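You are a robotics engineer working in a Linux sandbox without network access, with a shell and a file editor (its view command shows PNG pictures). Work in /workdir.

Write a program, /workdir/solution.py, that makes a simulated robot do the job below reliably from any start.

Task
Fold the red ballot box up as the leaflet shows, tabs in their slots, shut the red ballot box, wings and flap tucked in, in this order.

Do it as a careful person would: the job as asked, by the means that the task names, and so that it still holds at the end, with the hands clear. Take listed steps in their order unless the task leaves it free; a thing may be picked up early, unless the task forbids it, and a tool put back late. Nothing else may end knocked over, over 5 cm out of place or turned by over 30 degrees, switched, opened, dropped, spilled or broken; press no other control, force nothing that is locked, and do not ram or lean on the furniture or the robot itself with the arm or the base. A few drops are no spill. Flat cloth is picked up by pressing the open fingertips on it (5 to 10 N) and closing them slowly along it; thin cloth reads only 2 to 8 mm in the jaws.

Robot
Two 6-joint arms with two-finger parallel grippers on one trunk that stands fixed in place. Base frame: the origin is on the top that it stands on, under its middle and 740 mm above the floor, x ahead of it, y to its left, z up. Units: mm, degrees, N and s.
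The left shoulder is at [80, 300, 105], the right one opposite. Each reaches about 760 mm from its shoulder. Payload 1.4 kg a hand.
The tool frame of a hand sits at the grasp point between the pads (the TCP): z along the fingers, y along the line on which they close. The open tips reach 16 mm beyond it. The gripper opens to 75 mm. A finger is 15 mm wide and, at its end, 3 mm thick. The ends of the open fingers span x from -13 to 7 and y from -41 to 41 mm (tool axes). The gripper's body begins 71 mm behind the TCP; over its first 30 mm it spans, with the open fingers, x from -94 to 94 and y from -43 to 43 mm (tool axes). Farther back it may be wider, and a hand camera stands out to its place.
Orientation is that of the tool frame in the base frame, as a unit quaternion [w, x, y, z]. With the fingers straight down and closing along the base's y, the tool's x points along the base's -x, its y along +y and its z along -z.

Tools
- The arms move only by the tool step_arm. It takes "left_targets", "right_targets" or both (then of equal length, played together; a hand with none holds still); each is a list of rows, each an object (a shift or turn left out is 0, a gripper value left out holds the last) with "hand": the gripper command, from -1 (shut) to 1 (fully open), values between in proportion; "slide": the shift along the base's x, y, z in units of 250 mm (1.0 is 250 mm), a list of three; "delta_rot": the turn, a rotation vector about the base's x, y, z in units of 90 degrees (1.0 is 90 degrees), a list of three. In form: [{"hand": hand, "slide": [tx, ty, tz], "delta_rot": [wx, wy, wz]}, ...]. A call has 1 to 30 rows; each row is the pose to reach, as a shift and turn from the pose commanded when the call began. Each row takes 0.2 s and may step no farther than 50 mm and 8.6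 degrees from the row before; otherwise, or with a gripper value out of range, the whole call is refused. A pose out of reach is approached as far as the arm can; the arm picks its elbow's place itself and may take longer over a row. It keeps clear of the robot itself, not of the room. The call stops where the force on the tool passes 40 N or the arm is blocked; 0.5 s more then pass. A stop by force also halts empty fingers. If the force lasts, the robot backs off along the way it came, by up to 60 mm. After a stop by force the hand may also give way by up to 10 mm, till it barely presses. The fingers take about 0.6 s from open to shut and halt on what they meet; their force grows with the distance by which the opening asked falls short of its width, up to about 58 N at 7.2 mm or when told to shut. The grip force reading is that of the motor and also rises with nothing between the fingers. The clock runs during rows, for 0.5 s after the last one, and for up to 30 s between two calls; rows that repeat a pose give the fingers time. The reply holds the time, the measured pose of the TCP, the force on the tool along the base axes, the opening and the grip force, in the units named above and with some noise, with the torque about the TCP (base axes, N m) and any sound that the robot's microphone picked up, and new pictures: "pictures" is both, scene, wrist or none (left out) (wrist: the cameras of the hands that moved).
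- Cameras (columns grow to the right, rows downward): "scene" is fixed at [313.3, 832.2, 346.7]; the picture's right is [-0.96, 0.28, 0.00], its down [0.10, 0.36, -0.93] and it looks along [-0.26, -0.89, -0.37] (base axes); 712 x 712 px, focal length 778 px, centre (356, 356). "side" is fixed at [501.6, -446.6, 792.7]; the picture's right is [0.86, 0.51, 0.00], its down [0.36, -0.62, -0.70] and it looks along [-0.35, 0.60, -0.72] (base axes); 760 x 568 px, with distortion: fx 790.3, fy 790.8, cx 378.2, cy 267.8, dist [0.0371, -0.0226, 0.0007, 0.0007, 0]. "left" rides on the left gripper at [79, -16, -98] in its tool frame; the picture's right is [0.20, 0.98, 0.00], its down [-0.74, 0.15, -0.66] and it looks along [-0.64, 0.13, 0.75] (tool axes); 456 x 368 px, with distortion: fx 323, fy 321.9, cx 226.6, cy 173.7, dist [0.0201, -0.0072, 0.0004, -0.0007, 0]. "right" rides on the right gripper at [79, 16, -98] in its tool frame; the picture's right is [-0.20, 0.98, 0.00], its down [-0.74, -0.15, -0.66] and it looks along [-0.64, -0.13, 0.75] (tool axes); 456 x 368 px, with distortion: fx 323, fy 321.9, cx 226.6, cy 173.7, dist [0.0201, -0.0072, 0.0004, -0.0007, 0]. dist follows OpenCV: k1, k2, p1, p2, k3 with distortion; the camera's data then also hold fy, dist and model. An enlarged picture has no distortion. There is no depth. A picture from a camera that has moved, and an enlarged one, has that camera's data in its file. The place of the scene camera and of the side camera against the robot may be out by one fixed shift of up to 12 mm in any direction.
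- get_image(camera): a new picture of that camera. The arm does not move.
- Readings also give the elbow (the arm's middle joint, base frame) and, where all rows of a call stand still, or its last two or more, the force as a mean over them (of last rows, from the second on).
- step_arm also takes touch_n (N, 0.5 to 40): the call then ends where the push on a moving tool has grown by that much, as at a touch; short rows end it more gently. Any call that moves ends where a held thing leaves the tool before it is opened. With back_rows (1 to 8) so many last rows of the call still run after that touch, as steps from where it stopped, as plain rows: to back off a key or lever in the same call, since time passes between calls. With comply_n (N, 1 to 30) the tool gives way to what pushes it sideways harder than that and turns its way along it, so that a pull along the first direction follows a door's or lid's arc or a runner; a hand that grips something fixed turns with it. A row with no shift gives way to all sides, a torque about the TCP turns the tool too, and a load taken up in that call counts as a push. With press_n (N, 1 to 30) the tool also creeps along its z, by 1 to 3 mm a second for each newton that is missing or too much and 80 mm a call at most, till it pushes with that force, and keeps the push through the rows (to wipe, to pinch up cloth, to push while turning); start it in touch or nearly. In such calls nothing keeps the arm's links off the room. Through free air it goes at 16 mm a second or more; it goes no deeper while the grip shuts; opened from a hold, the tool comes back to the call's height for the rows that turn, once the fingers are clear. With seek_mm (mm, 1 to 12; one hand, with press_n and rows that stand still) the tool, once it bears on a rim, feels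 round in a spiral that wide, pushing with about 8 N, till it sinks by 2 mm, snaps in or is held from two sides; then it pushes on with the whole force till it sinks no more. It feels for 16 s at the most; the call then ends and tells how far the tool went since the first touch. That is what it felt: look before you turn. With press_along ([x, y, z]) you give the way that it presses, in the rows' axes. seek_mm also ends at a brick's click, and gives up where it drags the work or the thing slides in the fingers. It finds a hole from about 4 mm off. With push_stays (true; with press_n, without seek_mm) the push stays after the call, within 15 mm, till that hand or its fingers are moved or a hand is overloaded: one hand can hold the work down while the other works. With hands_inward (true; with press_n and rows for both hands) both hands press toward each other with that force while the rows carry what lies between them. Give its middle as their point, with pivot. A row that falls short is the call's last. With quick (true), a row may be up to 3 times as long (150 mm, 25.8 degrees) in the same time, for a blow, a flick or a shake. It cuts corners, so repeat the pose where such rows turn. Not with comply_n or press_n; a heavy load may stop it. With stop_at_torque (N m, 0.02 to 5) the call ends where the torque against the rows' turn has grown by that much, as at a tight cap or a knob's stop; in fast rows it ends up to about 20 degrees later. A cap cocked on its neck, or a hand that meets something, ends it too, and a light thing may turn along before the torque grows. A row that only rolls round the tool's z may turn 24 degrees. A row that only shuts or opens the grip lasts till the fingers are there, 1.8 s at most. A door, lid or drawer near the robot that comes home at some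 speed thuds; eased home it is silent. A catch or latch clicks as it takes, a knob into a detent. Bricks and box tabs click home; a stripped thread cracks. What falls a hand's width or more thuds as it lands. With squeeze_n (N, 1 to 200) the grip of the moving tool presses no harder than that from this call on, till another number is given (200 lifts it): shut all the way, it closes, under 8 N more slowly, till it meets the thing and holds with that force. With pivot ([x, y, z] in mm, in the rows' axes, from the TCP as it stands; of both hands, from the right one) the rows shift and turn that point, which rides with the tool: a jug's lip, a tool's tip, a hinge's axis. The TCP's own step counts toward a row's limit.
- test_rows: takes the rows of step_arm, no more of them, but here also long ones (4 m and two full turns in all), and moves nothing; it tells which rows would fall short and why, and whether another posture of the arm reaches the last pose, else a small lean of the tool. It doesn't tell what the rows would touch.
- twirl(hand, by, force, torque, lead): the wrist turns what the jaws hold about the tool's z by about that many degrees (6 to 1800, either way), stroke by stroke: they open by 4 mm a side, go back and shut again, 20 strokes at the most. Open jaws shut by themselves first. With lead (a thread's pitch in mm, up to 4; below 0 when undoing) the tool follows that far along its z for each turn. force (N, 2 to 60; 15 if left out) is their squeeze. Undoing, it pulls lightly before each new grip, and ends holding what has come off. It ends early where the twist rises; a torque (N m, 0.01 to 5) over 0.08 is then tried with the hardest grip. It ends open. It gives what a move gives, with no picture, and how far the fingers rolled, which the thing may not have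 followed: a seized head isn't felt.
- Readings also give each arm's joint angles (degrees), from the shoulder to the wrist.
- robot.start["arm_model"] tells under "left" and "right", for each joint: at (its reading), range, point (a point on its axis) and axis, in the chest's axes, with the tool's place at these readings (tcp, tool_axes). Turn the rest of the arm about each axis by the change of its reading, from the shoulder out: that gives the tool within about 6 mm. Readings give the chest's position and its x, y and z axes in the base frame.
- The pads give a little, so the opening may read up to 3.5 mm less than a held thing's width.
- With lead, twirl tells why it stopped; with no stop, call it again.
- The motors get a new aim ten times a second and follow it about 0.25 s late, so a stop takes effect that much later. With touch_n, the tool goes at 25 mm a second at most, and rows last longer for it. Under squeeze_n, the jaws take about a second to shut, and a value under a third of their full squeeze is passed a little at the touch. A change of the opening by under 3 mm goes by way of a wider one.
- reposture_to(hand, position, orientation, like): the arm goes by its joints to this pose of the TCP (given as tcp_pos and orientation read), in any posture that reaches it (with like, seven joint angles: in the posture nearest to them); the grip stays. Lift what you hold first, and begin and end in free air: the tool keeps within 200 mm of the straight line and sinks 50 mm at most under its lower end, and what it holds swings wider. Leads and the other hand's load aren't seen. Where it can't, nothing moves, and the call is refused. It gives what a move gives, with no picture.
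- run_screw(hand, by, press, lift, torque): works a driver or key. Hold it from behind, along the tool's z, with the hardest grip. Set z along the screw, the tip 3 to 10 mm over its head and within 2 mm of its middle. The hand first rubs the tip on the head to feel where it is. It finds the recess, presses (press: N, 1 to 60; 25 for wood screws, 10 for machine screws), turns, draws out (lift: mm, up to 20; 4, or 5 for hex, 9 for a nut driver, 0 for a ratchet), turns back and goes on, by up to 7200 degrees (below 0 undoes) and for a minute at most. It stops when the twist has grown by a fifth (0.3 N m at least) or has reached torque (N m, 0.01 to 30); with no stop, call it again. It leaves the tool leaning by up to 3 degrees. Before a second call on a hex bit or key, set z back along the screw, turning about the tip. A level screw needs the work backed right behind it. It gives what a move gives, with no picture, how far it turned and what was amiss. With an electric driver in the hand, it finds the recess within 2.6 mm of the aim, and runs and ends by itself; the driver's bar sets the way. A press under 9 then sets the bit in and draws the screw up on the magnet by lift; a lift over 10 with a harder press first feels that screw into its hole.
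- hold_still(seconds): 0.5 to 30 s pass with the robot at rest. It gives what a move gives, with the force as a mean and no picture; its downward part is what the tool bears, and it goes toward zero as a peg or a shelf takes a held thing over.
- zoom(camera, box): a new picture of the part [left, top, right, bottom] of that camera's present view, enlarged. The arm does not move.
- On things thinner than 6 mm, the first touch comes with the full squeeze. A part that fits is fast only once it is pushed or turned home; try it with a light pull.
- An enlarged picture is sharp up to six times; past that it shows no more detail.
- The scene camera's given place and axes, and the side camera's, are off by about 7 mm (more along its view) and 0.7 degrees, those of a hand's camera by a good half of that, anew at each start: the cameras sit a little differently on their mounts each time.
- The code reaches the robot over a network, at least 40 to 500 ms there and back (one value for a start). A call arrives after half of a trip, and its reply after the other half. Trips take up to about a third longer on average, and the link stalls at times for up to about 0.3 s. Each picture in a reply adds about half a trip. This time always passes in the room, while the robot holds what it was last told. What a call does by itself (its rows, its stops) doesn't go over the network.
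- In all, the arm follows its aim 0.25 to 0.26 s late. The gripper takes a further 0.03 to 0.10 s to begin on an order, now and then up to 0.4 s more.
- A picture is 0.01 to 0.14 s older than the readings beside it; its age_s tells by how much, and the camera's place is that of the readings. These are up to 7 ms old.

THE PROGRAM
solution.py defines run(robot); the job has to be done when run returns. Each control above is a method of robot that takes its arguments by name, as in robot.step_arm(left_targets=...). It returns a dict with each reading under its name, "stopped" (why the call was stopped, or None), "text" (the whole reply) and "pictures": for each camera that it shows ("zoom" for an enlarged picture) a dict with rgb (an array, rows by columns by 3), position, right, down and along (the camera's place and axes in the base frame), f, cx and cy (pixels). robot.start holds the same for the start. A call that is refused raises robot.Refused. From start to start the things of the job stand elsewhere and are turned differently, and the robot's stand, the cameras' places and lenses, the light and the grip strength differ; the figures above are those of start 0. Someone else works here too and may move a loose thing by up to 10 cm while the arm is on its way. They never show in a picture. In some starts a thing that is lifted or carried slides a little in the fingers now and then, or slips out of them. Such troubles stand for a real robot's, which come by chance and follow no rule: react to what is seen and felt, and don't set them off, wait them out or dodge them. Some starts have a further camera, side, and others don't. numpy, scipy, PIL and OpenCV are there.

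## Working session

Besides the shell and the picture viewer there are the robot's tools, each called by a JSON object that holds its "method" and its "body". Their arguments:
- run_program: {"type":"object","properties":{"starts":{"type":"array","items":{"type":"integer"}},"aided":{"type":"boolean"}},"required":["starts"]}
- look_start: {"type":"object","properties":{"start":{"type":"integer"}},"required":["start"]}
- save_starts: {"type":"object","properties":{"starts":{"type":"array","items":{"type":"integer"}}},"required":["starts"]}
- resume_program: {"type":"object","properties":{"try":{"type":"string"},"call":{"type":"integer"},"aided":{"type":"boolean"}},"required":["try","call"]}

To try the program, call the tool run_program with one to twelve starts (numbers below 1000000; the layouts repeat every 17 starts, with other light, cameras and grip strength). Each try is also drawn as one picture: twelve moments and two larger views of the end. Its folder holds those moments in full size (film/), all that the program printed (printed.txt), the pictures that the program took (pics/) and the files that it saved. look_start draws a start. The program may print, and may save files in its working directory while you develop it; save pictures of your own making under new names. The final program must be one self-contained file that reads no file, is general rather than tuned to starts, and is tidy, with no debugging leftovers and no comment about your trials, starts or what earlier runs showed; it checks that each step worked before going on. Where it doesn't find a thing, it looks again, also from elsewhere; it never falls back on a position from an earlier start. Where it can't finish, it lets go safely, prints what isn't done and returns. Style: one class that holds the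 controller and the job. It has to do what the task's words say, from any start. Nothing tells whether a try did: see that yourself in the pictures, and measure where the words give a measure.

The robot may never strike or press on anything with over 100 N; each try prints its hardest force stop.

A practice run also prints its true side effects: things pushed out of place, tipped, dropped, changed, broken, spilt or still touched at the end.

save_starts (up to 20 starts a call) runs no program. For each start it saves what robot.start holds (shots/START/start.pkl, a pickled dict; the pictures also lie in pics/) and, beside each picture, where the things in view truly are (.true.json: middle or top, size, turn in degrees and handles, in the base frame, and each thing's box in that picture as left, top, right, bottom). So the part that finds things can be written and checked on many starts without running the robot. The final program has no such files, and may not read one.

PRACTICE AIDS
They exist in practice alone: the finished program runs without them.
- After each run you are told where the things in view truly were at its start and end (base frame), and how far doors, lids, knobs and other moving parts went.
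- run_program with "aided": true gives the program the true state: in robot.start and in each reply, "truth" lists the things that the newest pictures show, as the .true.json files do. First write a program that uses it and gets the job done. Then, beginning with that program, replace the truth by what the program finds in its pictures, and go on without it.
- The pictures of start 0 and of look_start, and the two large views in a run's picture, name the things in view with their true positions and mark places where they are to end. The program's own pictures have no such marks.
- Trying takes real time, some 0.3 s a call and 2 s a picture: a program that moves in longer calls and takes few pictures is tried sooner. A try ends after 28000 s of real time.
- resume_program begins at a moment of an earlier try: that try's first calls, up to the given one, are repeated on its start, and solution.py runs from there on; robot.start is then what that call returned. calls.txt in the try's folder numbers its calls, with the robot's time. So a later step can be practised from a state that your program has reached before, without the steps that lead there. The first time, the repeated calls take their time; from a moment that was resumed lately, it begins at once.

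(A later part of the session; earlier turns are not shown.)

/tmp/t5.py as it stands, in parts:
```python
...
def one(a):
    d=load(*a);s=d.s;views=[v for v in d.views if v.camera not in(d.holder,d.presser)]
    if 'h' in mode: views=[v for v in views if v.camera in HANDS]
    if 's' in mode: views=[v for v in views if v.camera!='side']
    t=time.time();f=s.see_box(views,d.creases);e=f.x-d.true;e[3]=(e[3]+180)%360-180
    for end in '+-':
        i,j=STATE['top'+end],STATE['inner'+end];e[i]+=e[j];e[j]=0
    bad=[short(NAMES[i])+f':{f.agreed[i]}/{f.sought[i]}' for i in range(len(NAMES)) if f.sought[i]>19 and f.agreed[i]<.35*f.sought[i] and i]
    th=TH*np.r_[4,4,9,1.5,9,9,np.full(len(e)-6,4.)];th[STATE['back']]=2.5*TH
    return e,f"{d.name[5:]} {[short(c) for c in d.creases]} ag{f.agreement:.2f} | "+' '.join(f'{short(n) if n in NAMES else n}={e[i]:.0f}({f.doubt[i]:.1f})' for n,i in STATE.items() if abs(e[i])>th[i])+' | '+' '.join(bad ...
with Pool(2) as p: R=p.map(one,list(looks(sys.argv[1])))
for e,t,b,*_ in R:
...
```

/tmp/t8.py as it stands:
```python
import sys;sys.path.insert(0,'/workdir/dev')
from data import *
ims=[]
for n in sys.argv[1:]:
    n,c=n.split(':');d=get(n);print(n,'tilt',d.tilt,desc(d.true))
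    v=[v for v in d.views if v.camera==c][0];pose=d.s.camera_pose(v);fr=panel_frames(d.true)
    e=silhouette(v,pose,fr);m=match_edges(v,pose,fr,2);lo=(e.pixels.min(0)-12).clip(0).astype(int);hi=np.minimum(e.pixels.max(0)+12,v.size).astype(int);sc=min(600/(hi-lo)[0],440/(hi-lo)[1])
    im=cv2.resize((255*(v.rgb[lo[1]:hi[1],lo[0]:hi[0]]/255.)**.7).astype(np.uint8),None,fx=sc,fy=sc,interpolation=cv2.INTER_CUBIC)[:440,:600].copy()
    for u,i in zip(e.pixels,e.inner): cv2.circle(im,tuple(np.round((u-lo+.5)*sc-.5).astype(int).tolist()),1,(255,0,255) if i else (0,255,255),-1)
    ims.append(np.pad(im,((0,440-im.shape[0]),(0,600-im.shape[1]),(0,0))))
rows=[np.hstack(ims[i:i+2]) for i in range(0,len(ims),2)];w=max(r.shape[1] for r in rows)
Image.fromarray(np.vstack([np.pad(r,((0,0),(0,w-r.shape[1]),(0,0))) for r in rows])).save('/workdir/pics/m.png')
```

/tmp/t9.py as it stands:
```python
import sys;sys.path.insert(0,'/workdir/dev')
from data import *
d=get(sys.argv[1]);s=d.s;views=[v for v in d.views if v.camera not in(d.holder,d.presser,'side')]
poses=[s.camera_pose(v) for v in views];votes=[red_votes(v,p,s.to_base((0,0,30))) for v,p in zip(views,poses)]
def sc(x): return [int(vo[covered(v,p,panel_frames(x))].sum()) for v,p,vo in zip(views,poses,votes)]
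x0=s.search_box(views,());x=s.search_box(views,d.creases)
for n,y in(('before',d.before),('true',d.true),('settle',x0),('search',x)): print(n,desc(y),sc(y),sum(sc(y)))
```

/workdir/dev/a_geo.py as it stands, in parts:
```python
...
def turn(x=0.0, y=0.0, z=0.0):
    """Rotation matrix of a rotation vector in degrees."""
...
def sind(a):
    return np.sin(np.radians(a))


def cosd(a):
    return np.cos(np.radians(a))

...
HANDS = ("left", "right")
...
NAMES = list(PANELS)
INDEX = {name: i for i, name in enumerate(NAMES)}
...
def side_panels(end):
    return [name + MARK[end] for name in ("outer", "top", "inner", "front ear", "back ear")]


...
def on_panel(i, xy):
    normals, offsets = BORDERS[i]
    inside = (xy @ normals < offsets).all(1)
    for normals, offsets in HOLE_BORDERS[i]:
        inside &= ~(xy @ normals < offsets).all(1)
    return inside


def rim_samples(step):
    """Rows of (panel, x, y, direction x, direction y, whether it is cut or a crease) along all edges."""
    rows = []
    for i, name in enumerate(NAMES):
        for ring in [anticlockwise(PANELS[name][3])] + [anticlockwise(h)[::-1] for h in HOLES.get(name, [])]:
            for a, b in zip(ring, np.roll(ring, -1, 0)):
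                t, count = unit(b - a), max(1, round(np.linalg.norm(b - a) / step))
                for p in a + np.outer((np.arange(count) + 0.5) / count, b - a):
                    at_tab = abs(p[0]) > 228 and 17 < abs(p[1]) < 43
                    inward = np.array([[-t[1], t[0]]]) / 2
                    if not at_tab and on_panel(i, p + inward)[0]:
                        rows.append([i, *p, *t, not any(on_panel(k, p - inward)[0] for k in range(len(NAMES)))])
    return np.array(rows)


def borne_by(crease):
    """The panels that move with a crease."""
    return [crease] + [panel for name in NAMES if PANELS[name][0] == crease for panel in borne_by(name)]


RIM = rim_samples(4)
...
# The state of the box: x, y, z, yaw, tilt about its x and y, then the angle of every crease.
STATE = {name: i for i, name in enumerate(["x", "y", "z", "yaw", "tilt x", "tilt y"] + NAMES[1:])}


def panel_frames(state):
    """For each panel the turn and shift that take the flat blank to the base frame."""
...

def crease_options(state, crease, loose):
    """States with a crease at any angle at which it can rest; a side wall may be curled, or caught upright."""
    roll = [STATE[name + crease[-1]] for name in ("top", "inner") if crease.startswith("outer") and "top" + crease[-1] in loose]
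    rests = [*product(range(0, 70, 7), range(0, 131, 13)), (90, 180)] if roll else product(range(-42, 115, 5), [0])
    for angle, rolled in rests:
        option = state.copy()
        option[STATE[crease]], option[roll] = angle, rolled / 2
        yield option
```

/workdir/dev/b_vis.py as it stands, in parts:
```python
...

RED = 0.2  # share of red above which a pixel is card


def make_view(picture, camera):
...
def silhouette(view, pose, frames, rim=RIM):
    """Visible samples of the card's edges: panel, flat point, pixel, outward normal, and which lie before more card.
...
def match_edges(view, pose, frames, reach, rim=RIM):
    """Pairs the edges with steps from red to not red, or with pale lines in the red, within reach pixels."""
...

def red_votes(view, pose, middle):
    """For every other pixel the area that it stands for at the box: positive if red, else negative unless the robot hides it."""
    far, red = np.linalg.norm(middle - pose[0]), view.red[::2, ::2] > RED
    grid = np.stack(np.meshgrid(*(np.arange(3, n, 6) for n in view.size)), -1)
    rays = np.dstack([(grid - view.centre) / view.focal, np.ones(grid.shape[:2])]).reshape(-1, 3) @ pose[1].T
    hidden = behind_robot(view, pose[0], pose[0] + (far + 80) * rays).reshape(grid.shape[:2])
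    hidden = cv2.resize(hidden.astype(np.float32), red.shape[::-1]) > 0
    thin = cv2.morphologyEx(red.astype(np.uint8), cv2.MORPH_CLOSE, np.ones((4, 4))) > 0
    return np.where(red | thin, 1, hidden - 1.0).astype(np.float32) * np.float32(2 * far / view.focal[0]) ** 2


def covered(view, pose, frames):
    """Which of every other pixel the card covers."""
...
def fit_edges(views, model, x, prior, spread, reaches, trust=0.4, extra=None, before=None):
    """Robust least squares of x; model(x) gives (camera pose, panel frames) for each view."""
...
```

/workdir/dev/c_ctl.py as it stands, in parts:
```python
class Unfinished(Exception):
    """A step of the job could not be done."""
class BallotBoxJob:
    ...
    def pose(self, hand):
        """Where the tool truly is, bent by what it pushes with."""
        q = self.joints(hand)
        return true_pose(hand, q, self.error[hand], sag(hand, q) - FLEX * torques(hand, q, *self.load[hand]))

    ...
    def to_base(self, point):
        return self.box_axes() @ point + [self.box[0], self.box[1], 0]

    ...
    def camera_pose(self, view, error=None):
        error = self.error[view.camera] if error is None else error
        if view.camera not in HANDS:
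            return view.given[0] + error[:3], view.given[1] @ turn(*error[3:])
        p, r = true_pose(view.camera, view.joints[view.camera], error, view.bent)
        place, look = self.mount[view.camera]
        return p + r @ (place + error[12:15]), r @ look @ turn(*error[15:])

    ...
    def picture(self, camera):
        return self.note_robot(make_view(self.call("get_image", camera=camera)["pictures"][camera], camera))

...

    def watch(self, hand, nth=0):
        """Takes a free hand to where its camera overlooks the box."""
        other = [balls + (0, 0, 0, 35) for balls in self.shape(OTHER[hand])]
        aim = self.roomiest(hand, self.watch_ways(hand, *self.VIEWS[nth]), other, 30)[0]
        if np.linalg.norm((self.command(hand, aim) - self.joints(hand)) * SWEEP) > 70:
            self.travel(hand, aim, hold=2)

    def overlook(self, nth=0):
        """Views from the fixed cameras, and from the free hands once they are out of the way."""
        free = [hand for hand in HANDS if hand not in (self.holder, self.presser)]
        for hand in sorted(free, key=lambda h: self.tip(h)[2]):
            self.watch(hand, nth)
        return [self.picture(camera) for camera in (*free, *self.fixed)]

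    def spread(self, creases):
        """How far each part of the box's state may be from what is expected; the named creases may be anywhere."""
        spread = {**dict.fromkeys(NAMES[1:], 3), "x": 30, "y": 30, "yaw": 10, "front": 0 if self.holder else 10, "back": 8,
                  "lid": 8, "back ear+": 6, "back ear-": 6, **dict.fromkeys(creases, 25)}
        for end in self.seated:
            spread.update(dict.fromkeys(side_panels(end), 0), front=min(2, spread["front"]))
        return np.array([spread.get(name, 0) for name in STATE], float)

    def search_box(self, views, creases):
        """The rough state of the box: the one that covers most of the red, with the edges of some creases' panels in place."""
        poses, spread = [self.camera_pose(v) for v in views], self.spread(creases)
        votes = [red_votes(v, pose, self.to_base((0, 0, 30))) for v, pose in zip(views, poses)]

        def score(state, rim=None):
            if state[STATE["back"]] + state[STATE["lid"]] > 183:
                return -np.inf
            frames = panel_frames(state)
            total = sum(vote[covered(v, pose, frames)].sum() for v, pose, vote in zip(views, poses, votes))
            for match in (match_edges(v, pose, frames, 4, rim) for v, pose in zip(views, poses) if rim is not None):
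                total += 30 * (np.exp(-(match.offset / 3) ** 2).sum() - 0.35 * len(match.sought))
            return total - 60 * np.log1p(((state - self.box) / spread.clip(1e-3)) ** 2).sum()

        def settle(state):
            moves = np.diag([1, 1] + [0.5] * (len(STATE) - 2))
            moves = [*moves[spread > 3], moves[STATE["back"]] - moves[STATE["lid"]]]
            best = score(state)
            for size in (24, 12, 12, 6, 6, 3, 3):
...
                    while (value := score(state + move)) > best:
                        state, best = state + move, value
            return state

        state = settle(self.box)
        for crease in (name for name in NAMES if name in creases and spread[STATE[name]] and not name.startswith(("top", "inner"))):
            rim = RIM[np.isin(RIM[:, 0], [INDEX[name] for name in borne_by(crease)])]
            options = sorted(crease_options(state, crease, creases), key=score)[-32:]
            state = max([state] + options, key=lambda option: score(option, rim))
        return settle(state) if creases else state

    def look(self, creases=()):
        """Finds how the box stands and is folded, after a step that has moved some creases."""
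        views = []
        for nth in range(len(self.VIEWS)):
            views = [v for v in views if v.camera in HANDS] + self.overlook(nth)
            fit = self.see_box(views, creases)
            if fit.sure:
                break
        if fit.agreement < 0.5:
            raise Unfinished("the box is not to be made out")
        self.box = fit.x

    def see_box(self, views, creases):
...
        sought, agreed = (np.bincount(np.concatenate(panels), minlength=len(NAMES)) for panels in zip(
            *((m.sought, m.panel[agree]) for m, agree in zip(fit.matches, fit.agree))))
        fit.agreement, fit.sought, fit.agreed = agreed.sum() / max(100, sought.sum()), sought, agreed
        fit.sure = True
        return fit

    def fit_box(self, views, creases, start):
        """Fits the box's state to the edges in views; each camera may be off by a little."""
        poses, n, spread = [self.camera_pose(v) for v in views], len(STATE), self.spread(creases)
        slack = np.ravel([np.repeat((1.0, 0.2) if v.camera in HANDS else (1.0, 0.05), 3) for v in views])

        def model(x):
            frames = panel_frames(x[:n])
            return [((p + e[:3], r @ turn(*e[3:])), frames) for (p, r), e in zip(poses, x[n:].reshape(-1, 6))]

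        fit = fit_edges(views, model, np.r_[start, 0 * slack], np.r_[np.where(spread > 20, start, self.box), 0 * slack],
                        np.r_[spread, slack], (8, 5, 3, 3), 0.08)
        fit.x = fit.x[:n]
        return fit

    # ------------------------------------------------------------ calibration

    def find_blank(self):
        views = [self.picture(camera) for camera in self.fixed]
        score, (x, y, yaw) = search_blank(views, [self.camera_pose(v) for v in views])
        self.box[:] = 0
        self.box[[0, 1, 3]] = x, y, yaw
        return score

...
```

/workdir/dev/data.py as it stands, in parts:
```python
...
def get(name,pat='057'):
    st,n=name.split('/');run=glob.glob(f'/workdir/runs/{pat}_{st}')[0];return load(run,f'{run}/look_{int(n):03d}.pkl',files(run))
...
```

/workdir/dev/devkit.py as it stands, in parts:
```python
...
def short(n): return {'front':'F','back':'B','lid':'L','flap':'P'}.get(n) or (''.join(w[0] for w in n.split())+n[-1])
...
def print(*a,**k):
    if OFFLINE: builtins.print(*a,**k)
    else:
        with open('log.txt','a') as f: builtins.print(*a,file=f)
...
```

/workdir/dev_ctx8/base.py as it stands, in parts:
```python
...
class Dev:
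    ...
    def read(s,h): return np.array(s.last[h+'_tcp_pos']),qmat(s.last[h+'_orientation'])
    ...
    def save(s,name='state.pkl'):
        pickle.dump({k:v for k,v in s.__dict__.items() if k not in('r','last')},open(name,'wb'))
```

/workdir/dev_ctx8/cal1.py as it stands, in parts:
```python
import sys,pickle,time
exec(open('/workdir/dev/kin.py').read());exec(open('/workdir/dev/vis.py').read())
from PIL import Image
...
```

```bash
cd /workdir && python3 - <<'EOF'
p='dev/a_geo.py';s=open(p).read()
s=s.replace('''                    if not at_tab and on_panel(i, p + inward)[0]:
                        rows.append([i, *p, *t, not any(on_panel(k, p - inward)[0] for k in range(len(NAMES)))])''','''                    beyond = [k for k in range(len(NAMES)) if on_panel(k, p - inward)[0]]
                    if not at_tab and on_panel(i, p + inward)[0] and all(k < i for k in beyond):
                        rows.append([i, *p, *t, not beyond])''')
open(p,'w').write(s)
p='dev/c_ctl.py';s=open(p).read()
s=s.replace("np.r_[spread, slack], (8, 5, 3, 3), 0.08)","np.r_[np.where(spread > 20, spread / 4, spread), slack], (8, 5, 3, 3), 0.08)")
s=s.replace('''            state = max([state] + options, key=lambda option: score(option, rim))''','''            state = max([state] + options, key=lambda option: score(option, rim) + 100 * (option is state))''')
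a=s.index('    def look(self');b=s.index('    def fit_box(')
s=s[:a]+'''    def look(self, creases=(), viewpoints=VIEWS):
        """Finds how the box stands and is folded, after a step that has moved some creases, the first one above all."""
        views = []
        for viewpoint in viewpoints:
            views = [v for v in views if v.camera in HANDS] + self.overlook(viewpoint)
            fit = self.see_box(views, creases)
            if fit.agreement > 0.75 and fit.doubt[:2].max() < 2 and all(fit.doubt[STATE[c]] < 2.2 for c in creases[:1]):
                break
        if fit.agreement < 0.55:
            raise Unfinished("the box is not to be made out")
        self.box = fit.x

    def see_box(self, views, creases):
        """The best fit to some views; if the named creases do not explain them, any other may have moved too."""
        fit = self.fit_box(views, creases, self.search_box(views, creases))
        if fit.agreement < 0.8 or fit.least < 0.3:
            other = self.fit_box(views, NAMES[1:], self.search_box(views, NAMES[1:]))
            fit = other if other.agreement > fit.agreement + 0.03 else fit
        return fit

'''+s[b:]
s=s.replace('''        fit.x = fit.x[:n]
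        return fit
''','''        sought, agreed = (np.bincount(np.concatenate(panels), minlength=len(NAMES)) for panels in zip(
            *((m.sought, m.panel[agree]) for m, agree in zip(fit.matches, fit.agree))))
        fit.x, fit.agreement, fit.least = fit.x[:n], agreed.sum() / max(100, sought.sum()), ((agreed + 5) / (sought + 5)).min()
        return fit
''')
s=s.replace("def watch(self, hand, nth=0)","def watch(self, hand, viewpoint)").replace("*self.VIEWS[nth]","*viewpoint").replace("def overlook(self, nth=0)","def overlook(self, viewpoint)").replace("self.watch(hand, nth)","self.watch(hand, viewpoint)")
open(p,'w').write(s)
EOF
./mk; python3 - <<'EOF'
s=open('/tmp/t5.py').read()
s=s.replace("    t=time.time();f=","""    rnd=np.random.default_rng(int(d.name[-3:]))
    if 'back' in d.creases and 'front' in d.creases: d.creases=d.creases+['lid','back ear+','back ear-']
    if 'p' in mode:
        a=rnd.uniform(0,360);s.box[:2]+=100*np.array([cosd(a),sind(a)]);s.box[3]+=rnd.uniform(-25,25)
    if 'w' in mode or 'u' in mode:
        opts={n:v for n,v in {'front':79,'back':85,'front ear+':86,'front ear-':86,'back ear+':86,'back ear-':86,'outer+':42,'outer-':42,'wing+':88,'wing-':88,'flap':55,'lid':44}.items() if s.spread([n])[STATE[n]] and (n in('front','back') or d.true[STATE['back']]>50) and (n!='lid' or d.true[STATE['flap']]>30)}
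        n=rnd.choice(list(opts));s.box[STATE[n]]=opts[n] if d.true[STATE[n]]<20 else 0 if n!='back' else 50
        d.creases=([n] if 'w' in mode else [])+list(d.creases);d.name+=':'+short(n)
    t=time.time();f=""")
s=s.replace("bad=[short(NAMES[i])+f':{f.agreed[i]}/{f.sought[i]}' for i in range(len(NAMES)) if f.sought[i]>19 and f.agreed[i]<.35*f.sought[i] and i]","bad=[];sure=f.agreement>.75 and f.doubt[:2].max()<2 and all(f.doubt[STATE[c]]<2.2 for c in d.creases[:1])")
s=s.replace("+' | '+' '.join(bad),","+(' SURE' if sure else ''),").replace("time.time()-t\n","time.time()-t,sure\n").replace("'time',","'unsure',sum(not r[5] for r in R),'time',")
open('/tmp/t5.py','w').write(s)
EOF
export OMP_NUM_THREADS=1 OPENBLAS_NUM_THREADS=1; for m in s h ; do python3 /tmp/t5.py '057_start*' $m; done;  for m in sp sw; do python3 /tmp/t5.py '057_start*' $m 2; done
```

```text
0/135 [] ag0.90 | B=-4(1.2) SURE
0/241 ['be+'] ag0.85 | be+=14(5.7)
0/413 ['w-'] ag0.86 | w-=15(6.0)
0/550 ['L', 'P'] ag0.89 | P=-5(6.2)
10/255 ['fe-'] ag0.92 | fe-=-6(5.7)
14/172 ['B', 'F', 'L', 'be+', 'be-'] ag0.89 | B=-4(1.1) L=10(2.1) P=-13(2.7) fe+=-12(4.9) w+=13(3.3) w-=11(5.2) SURE
14/223 ['fe+'] ag0.86 | fe+=-6(5.5)
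14/350 ['fe-'] ag0.91 | fe-=-7(6.0)
14/543 ['L', 'P'] ag0.84 | P=-5(6.2)
3/385 ['B', 'F', 'L', 'be+', 'be-'] ag0.92 | be+=19(5.7) be-=31(6.2) SURE
9/187 ['B', 'F', 'L', 'be+', 'be-'] ag0.90 | F=-9(1.4) be-=20(5.2) SURE
9/242 ['fe-'] ag0.95 | fe-=-9(6.2)
9/313 ['o-', 't-', 'i-'] ag0.92 | fe-=5(3.0) t-=-100(4.8) SURE
s 117 x=0.7 y=1.1 yaw=0.2 F=1.0 B=0.7 L=1.3 P=1.6 fe+=1.4 be+=2.3 o+=0.4 t+=0.7 w+=1.4 fe-=1.3 be-=3.5 o-=0.4 t-=9.3 w-=1.8 agree [0.79, 0.84, 0.89, 0.92] unsure 11 time [0.4 7.6]
0/066 [] ag0.94 | B=-3(2.7) SURE
0/135 [] ag0.95 | B=-3(3.4) SURE
0/172 ['B', 'F', 'L', 'be+', 'be-'] ag0.86 | F=-6(1.2) be+=23(6.1) be-=5(3.2) SURE
0/187 [] ag0.80 | y=-5(2.8) F=-17(2.1) B=4(2.3) P=-33(3.5) fe+=-5(2.2) be+=9(3.3) o+=-13(4.9)
0/550 ['L', 'P'] ag0.85 | P=-5(6.2)
10/068 [] ag0.78 | fe+=8(2.7) be+=5(2.6) be-=9(3.5) o-=9(6.2) SURE
10/200 ['B', 'F', 'L', 'be+', 'be-'] ag0.90 | B=-3(1.4) L=5(2.1) SURE
10/215 [] ag0.77 | F=-8(6.2) t-=6(5.1) w-=-22(6.0)
10/255 ['fe-'] ag0.95 | fe-=-5(5.3)
14/172 ['B', 'F', 'L', 'be+', 'be-'] ag0.64 | F=-7(1.6) B=-8(2.0) L=15(3.3) P=-14(2.9) fe+=-11(5.2) w+=17(4.5) be-=6(3.3) w-=38(5.2)
14/186 [] ag0.96 | be+=-6(5.9)
14/260 ['be+'] ag0.83 | be+=-33(4.1)
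14/350 ['fe-'] ag0.90 | fe-=-7(6.1)
14/518 ['L'] ag0.61 | x=-21(3.4) B=-18(3.1) L=17(3.3) w+=-97(3.4)
14/543 ['L', 'P'] ag0.85 | P=-5(6.2)
3/349 [] ag0.96 | B=-4(4.6) SURE
3/385 ['B', 'F', 'L', 'be+', 'be-'] ag0.90 | F=-8(1.2) be-=36(6.2) SURE
9/136 ['B', 'F', 'L', 'be+', 'be-'] ag0.88 | B=-3(1.3) SURE
9/187 ['B', 'F', 'L', 'be+', 'be-'] ag0.92 | F=-9(1.4) be-=21(5.9) SURE
9/202 [] ag0.86 | y=6(2.6) F=-13(4.3) P=-25(3.9)
9/242 ['fe-'] ag0.92 | fe-=-9(6.2)
9/313 ['o-', 't-', 'i-'] ag0.88 | fe-=5(3.0) t-=-120(5.5) SURE
h 117 x=2.2 y=1.6 yaw=0.3 F=2.5 B=2.0 L=2.3 P=4.1 fe+=1.5 be+=4.0 o+=1.2 t+=0.7 w+=9.1 fe-=1.3 be-=4.0 o-=1.1 t-=11.1 w-=4.1 agree [0.61, 0.78, 0.9, 0.92] unsure 21 time [0.3 5.2]
0/370 ['o-'] ag0.85 | fe-=-85(2.4) SURE
14/172 ['B', 'F', 'L', 'be+', 'be-'] ag0.74 | F=-16(1.4) L=-9(1.8) P=13(3.1) fe+=55(4.6) be+=8(4.1) o+=19(3.9) t+=-43(5.7) w+=30(6.1)
14/518 ['L'] ag0.50 | x=-23(3.2) B=-21(3.0) L=19(3.3) w+=-99(2.9)
3/385 ['B', 'F', 'L', 'be+', 'be-'] ag0.88 | be+=18(5.8) be-=34(5.7) SURE
9/187 ['B', 'F', 'L', 'be+', 'be-'] ag0.91 | F=-9(1.4) be-=15(5.6) SURE
9/242 ['fe-'] ag0.94 | fe-=-9(6.2)
9/275 ['o-'] ag0.84 | o-=-10(0.9) SURE
9/313 ['o-', 't-', 'i-'] ag0.92 | t-=-96(4.9) SURE
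sp 117 x=2.3 y=1.1 yaw=0.2 F=1.9 B=2.1 L=2.2 P=1.6 fe+=5.1 be+=1.9 o+=1.9 t+=4.1 w+=9.5 fe-=7.9 be-=3.5 o-=1.0 t-=8.9 w-=0.9 agree [0.5, 0.84, 0.88, 0.91] unsure 12 time [0.5 8.4]
0/172:fe- ['fe-', 'B', 'F', 'L', 'be+', 'be-'] ag0.91 | fe-=86(6.2)
0/241:be+ ['be+', 'be+'] ag0.85 | be+=14(5.7)
0/256:be+ ['be+', 'o+'] ag0.89 | be+=-20(6.1)
0/293:F ['F', 'o+', 't+', 'i+'] ag0.74 | F=-91(1.9)
0/370:fe- ['fe-', 'o-'] ag0.89 | fe-=-19(5.2)
0/440:F ['F'] ag0.80 | F=-90(2.0) SURE
0/457:B ['B', 'w+'] ag0.61 | x=-17(2.7) B=-15(2.2) L=14(2.3)
0/474:B ['B', 'w+'] ag0.61 | x=-17(2.6) B=-15(2.1) L=13(2.3)
0/495:F ['F'] ag0.63 | F=-91(2.0)
0/511:P ['P', 'P'] ag0.69 | P=-16(5.6)
0/524:F ['F', 'L'] ag0.55 | F=-91(2.0)
0/550:L ['L', 'L', 'P'] ag0.78 | L=-73(2.1) P=-44(6.2) SURE
0/556:w+ ['w+', 'L'] ag0.88 | w+=-17(2.3)
10/136:B ['B'] ag0.82 | B=-6(2.3) P=40(5.7) w+=15(3.0) w-=9(6.1)
10/311:fe- ['fe-', 'B'] ag0.91 | fe-=-82(5.6)
10/320:fe- ['fe-', 'B'] ag0.91 | fe-=-82(5.8)
14/172:fe- ['fe-', 'B', 'F', 'L', 'be+', 'be-'] ag0.85 | L=10(2.1) P=-13(2.6) fe+=-13(4.9) w+=14(3.4) fe-=86(6.2) w-=11(5.2)
14/243:w- ['w-'] ag0.86 | w-=84(4.9)
14/260:P ['P', 'be+'] ag0.78 | P=10(2.1) be+=-42(3.2) SURE
14/275:fe+ ['fe+', 'o+'] ag0.85 | fe+=-25(6.2)
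14/333:fe- ['fe-'] ag0.88 | fe-=87(6.2)
14/350:fe- ['fe-', 'fe-'] ag0.87 | fe-=-94(1.6) SURE
14/407:F ['F', 'o-', 't-', 'i-'] ag0.76 | F=-90(2.0) SURE
14/468:F ['F', 'w+'] ag0.82 | F=-90(2.0) SURE
14/504:L ['L', 'P'] ag0.70 | B=-8(1.7) L=17(3.2) P=-21(3.3)
14/543:P ['P', 'L', 'P'] ag0.81 | P=-10(6.2)
14/549:w+ ['w+', 'L'] ag0.89 | w+=-20(4.4)
3/349:B ['B'] ag0.21 | x=13(1.8) y=100(2.4) yaw=21(1.1) F=-24(6.2) B=100(3.8) L=-13(4.9) P=13(5.6) be+=18(6.2) o+=-70(2.7) t+=-98(4.6) w+=45(3.7) be-=14(5.3) o-=42(3.8) t-=64(5.0) w-=64(6.2)
3/385:P ['P', 'B', 'F', 'L', 'be+', 'be-'] ag0.82 | B=6(1.1) L=-16(2.2) P=26(4.1)
9/136:B ['B', 'B', 'F', 'L', 'be+', 'be-'] ag0.12 | x=-13(1.7) y=58(2.2) F=-69(2.6) B=-16(2.4) L=80(5.5) P=48(6.2) fe+=24(6.2) be+=-9(6.2) o+=29(4.8) t+=111(4.7) w+=18(3.7) fe-=18(6.2) be-=105(4.4) o-=22(6.1) w-=104(6.2)
9/187:o+ ['o+', 'B', 'F', 'L', 'be+', 'be-'] ag0.91 | F=-9(1.4) be-=23(5.7) SURE
9/202:fe+ ['fe+'] ag0.88 | fe+=87(6.2)
9/242:w+ ['w+', 'fe-'] ag0.94 | fe-=-9(6.2) SURE
9/275:fe+ ['fe+', 'o-'] ag0.94 | fe+=96(6.1)
9/286:fe- ['fe-', 'B'] ag0.90 | fe-=-17(4.5)
9/313:fe- ['fe-', 'o-', 't-', 'i-'] ag0.91 | t-=-100(4.8)
sw 117 x=2.9 y=10.6 yaw=1.9 F=20.8 B=9.6 L=10.6 P=8.2 fe+=12.4 be+=4.9 o+=7.0 t+=13.7 w+=5.5 fe-=19.8 be-=9.9 o-=4.4 t-=11.1 w-=13.6 agree [0.12, 0.68, 0.86, 0.9] unsure 31 time [0.9 8.1]
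```

```bash
cd /workdir && python3 - <<'EOF'
p='dev/c_ctl.py';s=open(p).read()
a=s.index('    def search_box(');b=s.index('    def look(self')
print(s[a:b])
EOF
python3 /tmp/t9.py start14/518; python3 /tmp/t8.py start14/518:left start14/350:left start9/313:left start9/313:right
```

```text
    def search_box(self, views, creases):
        """The rough state of the box: the one that covers most of the red, with the edges of some creases' panels in place."""
        poses, spread = [self.camera_pose(v) for v in views], self.spread(creases)
        votes = [red_votes(v, pose, self.to_base((0, 0, 30))) for v, pose in zip(views, poses)]

        def score(state, rim=None):
            if state[STATE["back"]] + state[STATE["lid"]] > 183:
                return -np.inf
            frames = panel_frames(state)
            total = sum(vote[covered(v, pose, frames)].sum() for v, pose, vote in zip(views, poses, votes))
            for match in (match_edges(v, pose, frames, 4, rim) for v, pose in zip(views, poses) if rim is not None):
                total += 30 * (np.exp(-(match.offset / 3) ** 2).sum() - 0.35 * len(match.sought))
            return total - 60 * np.log1p(((state - self.box) / spread.clip(1e-3)) ** 2).sum()

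        def settle(state):
            moves = np.diag([1, 1] + [0.5] * (len(STATE) - 2))
            moves = [*moves[spread > 3], moves[STATE["back"]] - moves[STATE["lid"]]]
            best = score(state)
            for size in (24, 12, 12, 6, 6, 3, 3):
                for move in (side * size * move for move in moves for side in (1, -1)):
                    while (value := score(state + move)) > best:
                        state, best = state + move, value
            return state

        state = settle(self.box)
        for crease in (name for name in NAMES if name in creases and spread[STATE[name]] and not name.startswith(("top", "inner"))):
            rim = RIM[np.isin(RIM[:, 0], [INDEX[name] for name in borne_by(crease)])]
            options = sorted(crease_options(state, crease, creases), key=score)[-32:]
            state = max([state] + options, key=lambda option: score(option, rim) + 100 * (option is state))
        return settle(state) if creases else state


before x=237 yaw=-88 F=90 B=85 L=44 P=53 fe+=90 be+=90 o+=90 t+=82 i+=97 w+=85 fe-=90 be-=90 o-=90 t-=95 i-=86 w-=84 [27214, 12578] 39792
true x=234 yaw=-90 F=90 B=91 L=46 P=53 fe+=90 be+=90 o+=90 t+=82 i+=97 w+=88 fe-=90 be-=90 o-=90 t-=95 i-=85 w-=88 [33353, 13583] 46936
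settle x=234 yaw=-90 F=90 B=93 L=44 P=53 fe+=90 be+=90 o+=90 t+=82 i+=97 w+=85 fe-=90 be-=90 o-=90 t-=95 i-=86 w-=84 [33566, 13812] 47378
search x=234 yaw=-90 F=90 B=93 L=44 P=53 fe+=90 be+=90 o+=90 t+=82 i+=97 w+=85 fe-=90 be-=90 o-=90 t-=95 i-=86 w-=84 [33566, 13812] 47378
start14/518 tilt 0 x=234 yaw=-90 F=90 B=91 L=46 P=53 fe+=90 be+=90 o+=90 t+=82 i+=97 w+=88 fe-=90 be-=90 o-=90 t-=95 i-=85 w-=88
start14/350 tilt 0 x=238 y=-5 yaw=-105 F=90 B=86 L=-13 fe+=90 be+=90 o+=90 t+=82 i+=98 fe-=94 be-=-34
start9/313 tilt 0 x=238 y=-5 yaw=-105 F=90 B=83 L=-5 be+=-10 fe-=90 be-=90 o-=90 t-=71 i-=108
start9/313 tilt 0 x=238 y=-5 yaw=-105 F=90 B=83 L=-5 be+=-10 fe-=90 be-=90 o-=90 t-=71 i-=108
```

View /workdir/pics/m.png

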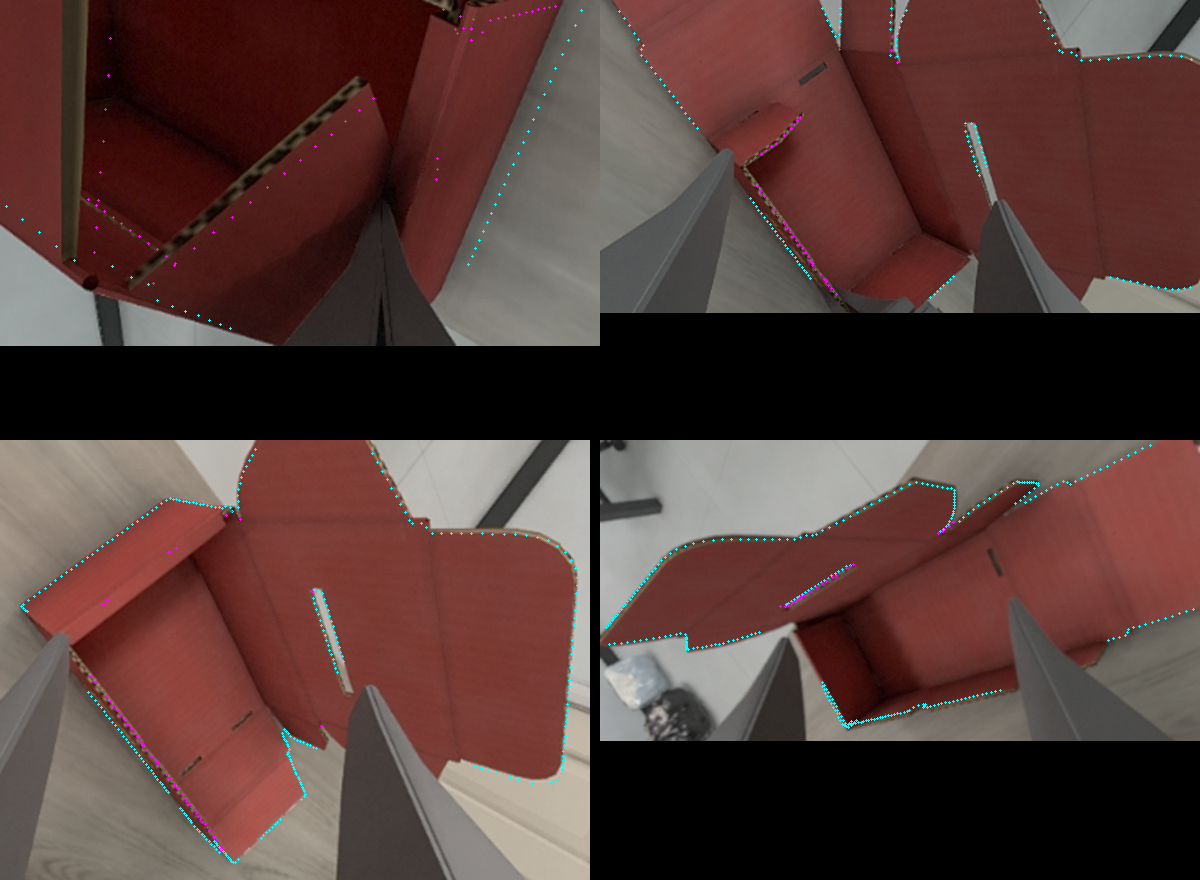

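```bash
cd /workdir && python3 - <<'EOF'
p='dev/c_ctl.py';s=open(p).read()
a=s.index('    def spread(');b=s.index('    # ------------------------------------------------------------ calibration')
s=s[:a]+'''    def spread(self, creases):
        """How far each part of the box's state may be from what is expected; the named creases may be anywhere."""
        shift = 4 if self.presser else 10 if self.holder else 30
        spread = {**dict.fromkeys(NAMES[1:], 3), "x": shift, "y": shift, "yaw": shift / 2, "front": 0 if self.holder else 10,
                  "back": 8, "lid": 8, "back ear+": 6, "back ear-": 6, **dict.fromkeys(creases, ANYWHERE)}
        for end in self.seated:
            spread.update(dict.fromkeys(side_panels(end), 0), front=min(2, spread["front"]), back=4)
        return np.array([spread.get(name, 0) for name in STATE], float)

    def rating(self, views, state, spread):
        """How much of the red the box covers in a state, less what it covers of the rest and how unlikely the state is."""
        if state[STATE["back"]] + state[STATE["lid"]] > 183:
            return -np.inf
        frames = panel_frames(state)
        return (sum(view.votes[covered(view, view.pose, frames)].sum() for view in views)
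                - 60 * np.log1p(((state - self.box) / spread.clip(1e-3)) ** 2).sum())

    def settle(self, views, state, spread):
        """Shifts the box and turns its large panels for as long as the rating rises."""
        steps = np.diag([1, 1] + [0.5] * (len(STATE) - 2))
        moves = [steps[STATE[name]] for name in ("x", "y", "yaw", "front", "back", "lid", "flap", "back ear+", "back ear-")
                 if spread[STATE[name]] > 3 or name == "yaw"] + [steps[STATE["back"]] - steps[STATE["lid"]]]
        best = self.rating(views, state, spread)
        for size, move, side in product((24, 12, 12, 6, 6, 3, 3), moves, (1, -1)):
            while (value := self.rating(views, state + side * size * move, spread)) > best:
                state, best = state + side * size * move, value
        return state

    def scan(self, views, state, spread):
        """Tries all angles of the creases that may be anywhere; the edges tell where the red alone does not."""
        for crease in NAMES[1:]:
            if spread[STATE[crease]] < ANYWHERE or crease.startswith(("top", "inner")):
                continue
            borne = np.isin(RIM[:, 0], [INDEX[name] for name in borne_by(crease)])
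            options = sorted(crease_options(state, crease, spread), key=lambda option: self.rating(views, option, spread))
            state = max([state] + options[-32:], key=lambda option: self.rating(views, option, spread) + 60 * (option is state)
                        + sum(edge_rating(view, view.pose, panel_frames(option), RIM[borne], RIM[~borne]) for view in views))
        return state

    def fit_box(self, views, start, spread):
        """Fits the box's state to the edges in views; each camera may be off by a little."""
        n, free = len(STATE), spread == ANYWHERE
        slack = np.ravel([np.repeat((1.0, 0.2) if view.camera in HANDS else (1.0, 0.05), 3) for view in views])

        def model(x):
            frames = panel_frames(x[:n])
            return [((v.pose[0] + e[:3], v.pose[1] @ turn(*e[3:])), frames) for v, e in zip(views, x[n:].reshape(-1, 6))]

        fit = fit_edges(views, model, np.r_[start, 0 * slack], np.r_[np.where(free, start, self.box), 0 * slack],
                        np.r_[np.where(free, 6, spread), slack], (8, 5, 3, 3), 0.08)
        sought, agreed = (np.bincount(np.concatenate(panels), minlength=len(NAMES)) for panels in zip(
            *((m.sought, m.panel[agree]) for m, agree in zip(fit.matches, fit.agree))))
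        fit.x, fit.agreement, fit.least = fit.x[:n], agreed.sum() / max(100, sought.sum()), ((agreed + 5) / (sought + 5)).min()
        fit.rating = self.rating(views, fit.x - np.eye(n)[STATE["lid"]], spread) + EDGE_WORTH * (agreed - 0.35 * sought).sum()
        return fit

    def see_box(self, views, creases):
        """The best fit to some views; where the named creases do not explain them, the box or any other crease has moved."""
        for view in views:
            view.pose = self.camera_pose(view)
            view.votes = red_votes(view, view.pose, self.to_base((0, 0, 30)))
        best = None
        for loose, moved in ((creases, False), (creases, True), (NAMES[1:], False)):
            spread = self.spread(loose)
            state = self.settle(views, self.box if moved else self.scan(views, self.box, spread), spread)
            fit = self.fit_box(views, self.scan(views, state, spread), spread)
            if best is None or fit.rating > best.rating + 600:
                best = fit
            if best.agreement > 0.8 and best.least > 0.3:
                break
        return best

    def look(self, creases=(), viewpoints=VIEWS):
        """Finds how the box stands and is folded, after a step that has moved some creases, the first one above all."""
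        views = []
        for viewpoint in viewpoints:
            views = [view for view in views if view.camera in HANDS] + self.overlook(viewpoint)
            fit = self.see_box(views, creases)
            if fit.agreement > 0.75 and fit.doubt[:2].max() < 2 and all(fit.doubt[STATE[c]] < 2.2 for c in creases[:1]):
                break
        if fit.agreement < 0.55:
            raise Unfinished("the box is not to be made out")
        self.box = fit.x

'''+s[b:]
open(p,'w').write(s)
p='dev/a_geo.py';s=open(p).read()
s=s.replace('def crease_options(state, crease, loose):','def crease_options(state, crease, spread):')
s=s.replace('''    roll = [STATE[name + crease[-1]] for name in ("top", "inner") if crease.startswith("outer") and "top" + crease[-1] in loose]
''','''    roll = [STATE[name + crease[-1]] for name in ("top", "inner")
            if crease.startswith("outer") and spread[STATE[name + crease[-1]]] == ANYWHERE]
''')
s=s.replace('''["x", "y", "z", "yaw", "tilt x", "tilt y"] + NAMES[1:])}
''','''["x", "y", "z", "yaw", "tilt x", "tilt y"] + NAMES[1:])}
ANYWHERE = 25  # the spread of a crease whose angle is not known
''')
open(p,'w').write(s)
p='dev/b_vis.py';s=open(p).read()
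s=s.replace('''RED = 0.2  # share of red above which a pixel is card
''','''RED = 0.2  # share of red above which a pixel is card
EDGE_WORTH = 30  # a sample of an edge that is found counts as much as so many square millimetres of red
''')
s=s.replace('''def red_votes(''','''def edge_rating(view, pose, frames, rim, rest):
    """How well some of the card's edges are found, other than where the rest of them explain the picture."""
    match = match_edges(view, pose, frames, 4, rim)
    found = np.exp(-(match.offset / 3) ** 2)
    if found.sum() > 2:
        others = np.vstack([silhouette(view, pose, frames, rest).pixels, [[-99, -99]]])
        found = np.where(cdist(match.pixels, others).min(1) < 3, 0.35, found)
    return EDGE_WORTH * (found.sum() - 0.35 * len(match.sought))


def red_votes(''')
open(p,'w').write(s)
s=open('/tmp/t5.py').read()
s=s.replace("if s.spread([n])[STATE[n]] and","if s.spread([n])[STATE[n]]>20 and")
open('/tmp/t5.py','w').write(s)
EOF
./mk; export OMP_NUM_THREADS=1 OPENBLAS_NUM_THREADS=1; for m in s h ; do python3 /tmp/t5.py '057_start*' $m | cut -c1-230; done
```

```text
0/135 [] ag0.90 | B=-4(1.2) SURE
0/550 ['L', 'P'] ag0.88 | P=-5(6.0)
14/504 ['P'] ag0.80 | P=-7(1.8) SURE
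14/543 ['L', 'P'] ag0.87 | P=26(6.0) w+=-14(3.0)
14/549 ['L'] ag0.83 | L=-7(1.0) SURE
3/385 ['B', 'F', 'L', 'be+', 'be-'] ag0.92 | F=-8(1.2) be-=10(5.6) SURE
9/187 ['B', 'F', 'L', 'be+', 'be-'] ag0.91 | F=-9(1.4) be-=19(5.0) SURE
9/313 ['o-', 't-', 'i-'] ag0.92 | fe-=5(3.0) SURE
s 117 x=0.7 y=1.1 yaw=0.2 F=1.2 B=0.6 L=1.1 P=2.6 fe+=0.6 be+=0.5 o+=0.4 t+=0.6 w+=1.4 fe-=0.7 be-=2.1 o-=0.4 t-=0.6 w-=0.6 agree [0.79, 0.83, 0.89, 0.92] unsure 10 time [ 0.4 12.7]
0/066 [] ag0.94 | B=-3(2.7) SURE
0/135 [] ag0.94 | B=-3(3.1) SURE
0/172 ['B', 'F', 'L', 'be+', 'be-'] ag0.92 | F=-6(1.3) be+=17(5.9) SURE
0/187 [] ag0.78 | y=-7(3.1) F=-12(4.1) B=3(2.6) P=23(2.6) be+=9(3.8) w+=5(2.7)
0/335 ['fe-'] ag0.92 | fe-=-7(6.0)
0/550 ['L', 'P'] ag0.87 | P=-5(6.0)
10/068 [] ag0.78 | fe+=8(2.6) be+=5(2.6) be-=8(3.5) o-=7(6.0) SURE
14/172 ['B', 'F', 'L', 'be+', 'be-'] ag0.91 | F=-6(1.5) SURE
14/186 [] ag0.95 | be+=-6(5.9)
14/260 ['be+'] ag0.84 | be+=-33(4.1)
3/349 [] ag0.96 | B=-4(4.6) SURE
3/385 ['B', 'F', 'L', 'be+', 'be-'] ag0.92 | F=-8(1.4) be-=7(5.7) SURE
9/136 ['B', 'F', 'L', 'be+', 'be-'] ag0.88 | B=-3(1.3) SURE
9/187 ['B', 'F', 'L', 'be+', 'be-'] ag0.92 | F=-9(1.4) be-=25(5.7) SURE
9/202 [] ag0.87 | y=4(2.4) P=20(2.7)
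9/242 ['fe-'] ag0.91 | fe-=-12(6.0)
9/313 ['o-', 't-', 'i-'] ag0.92 | fe-=5(3.0) SURE
h 117 x=1.1 y=1.6 yaw=0.3 F=1.9 B=0.9 L=1.2 P=2.8 fe+=1.0 be+=3.7 o+=0.4 t+=0.6 w+=0.6 fe-=1.4 be-=2.6 o-=0.9 t-=0.6 w-=0.6 agree [0.71, 0.78, 0.9, 0.92] unsure 19 time [ 0.4 10.3]
```

```bash
cd /workdir && cat > /tmp/t10.py <<'EOF'
import sys;sys.path.insert(0,'/workdir/dev')
from data import *
ims=[]
for n in sys.argv[1:]:
    n,c=n.split(':');d=get(n);v=[v for v in d.views if v.camera==c][0];pose=d.s.camera_pose(v)
    a=(255*(v.rgb/255.)**.55).astype(np.uint8);b=np.repeat((v.red*400).clip(0,255).astype(np.uint8)[...,None],3,2);b[v.red<=RED,2]=120
    e=silhouette(v,pose,panel_frames(d.true))
    for u,i in zip(e.pixels,e.inner): b[int(round(u[1])),int(round(u[0]))]=(255,0,0) if i else (0,255,0)
    ims.append(np.hstack([a,b]))
Image.fromarray(cv2.resize(np.vstack(ims),None,fx=1.25,fy=1.25,interpolation=cv2.INTER_NEAREST)).save('/workdir/pics/m.png')
EOF
python3 /tmp/t10.py start9/187:right start14/260:right
```

```text
(no output)
```

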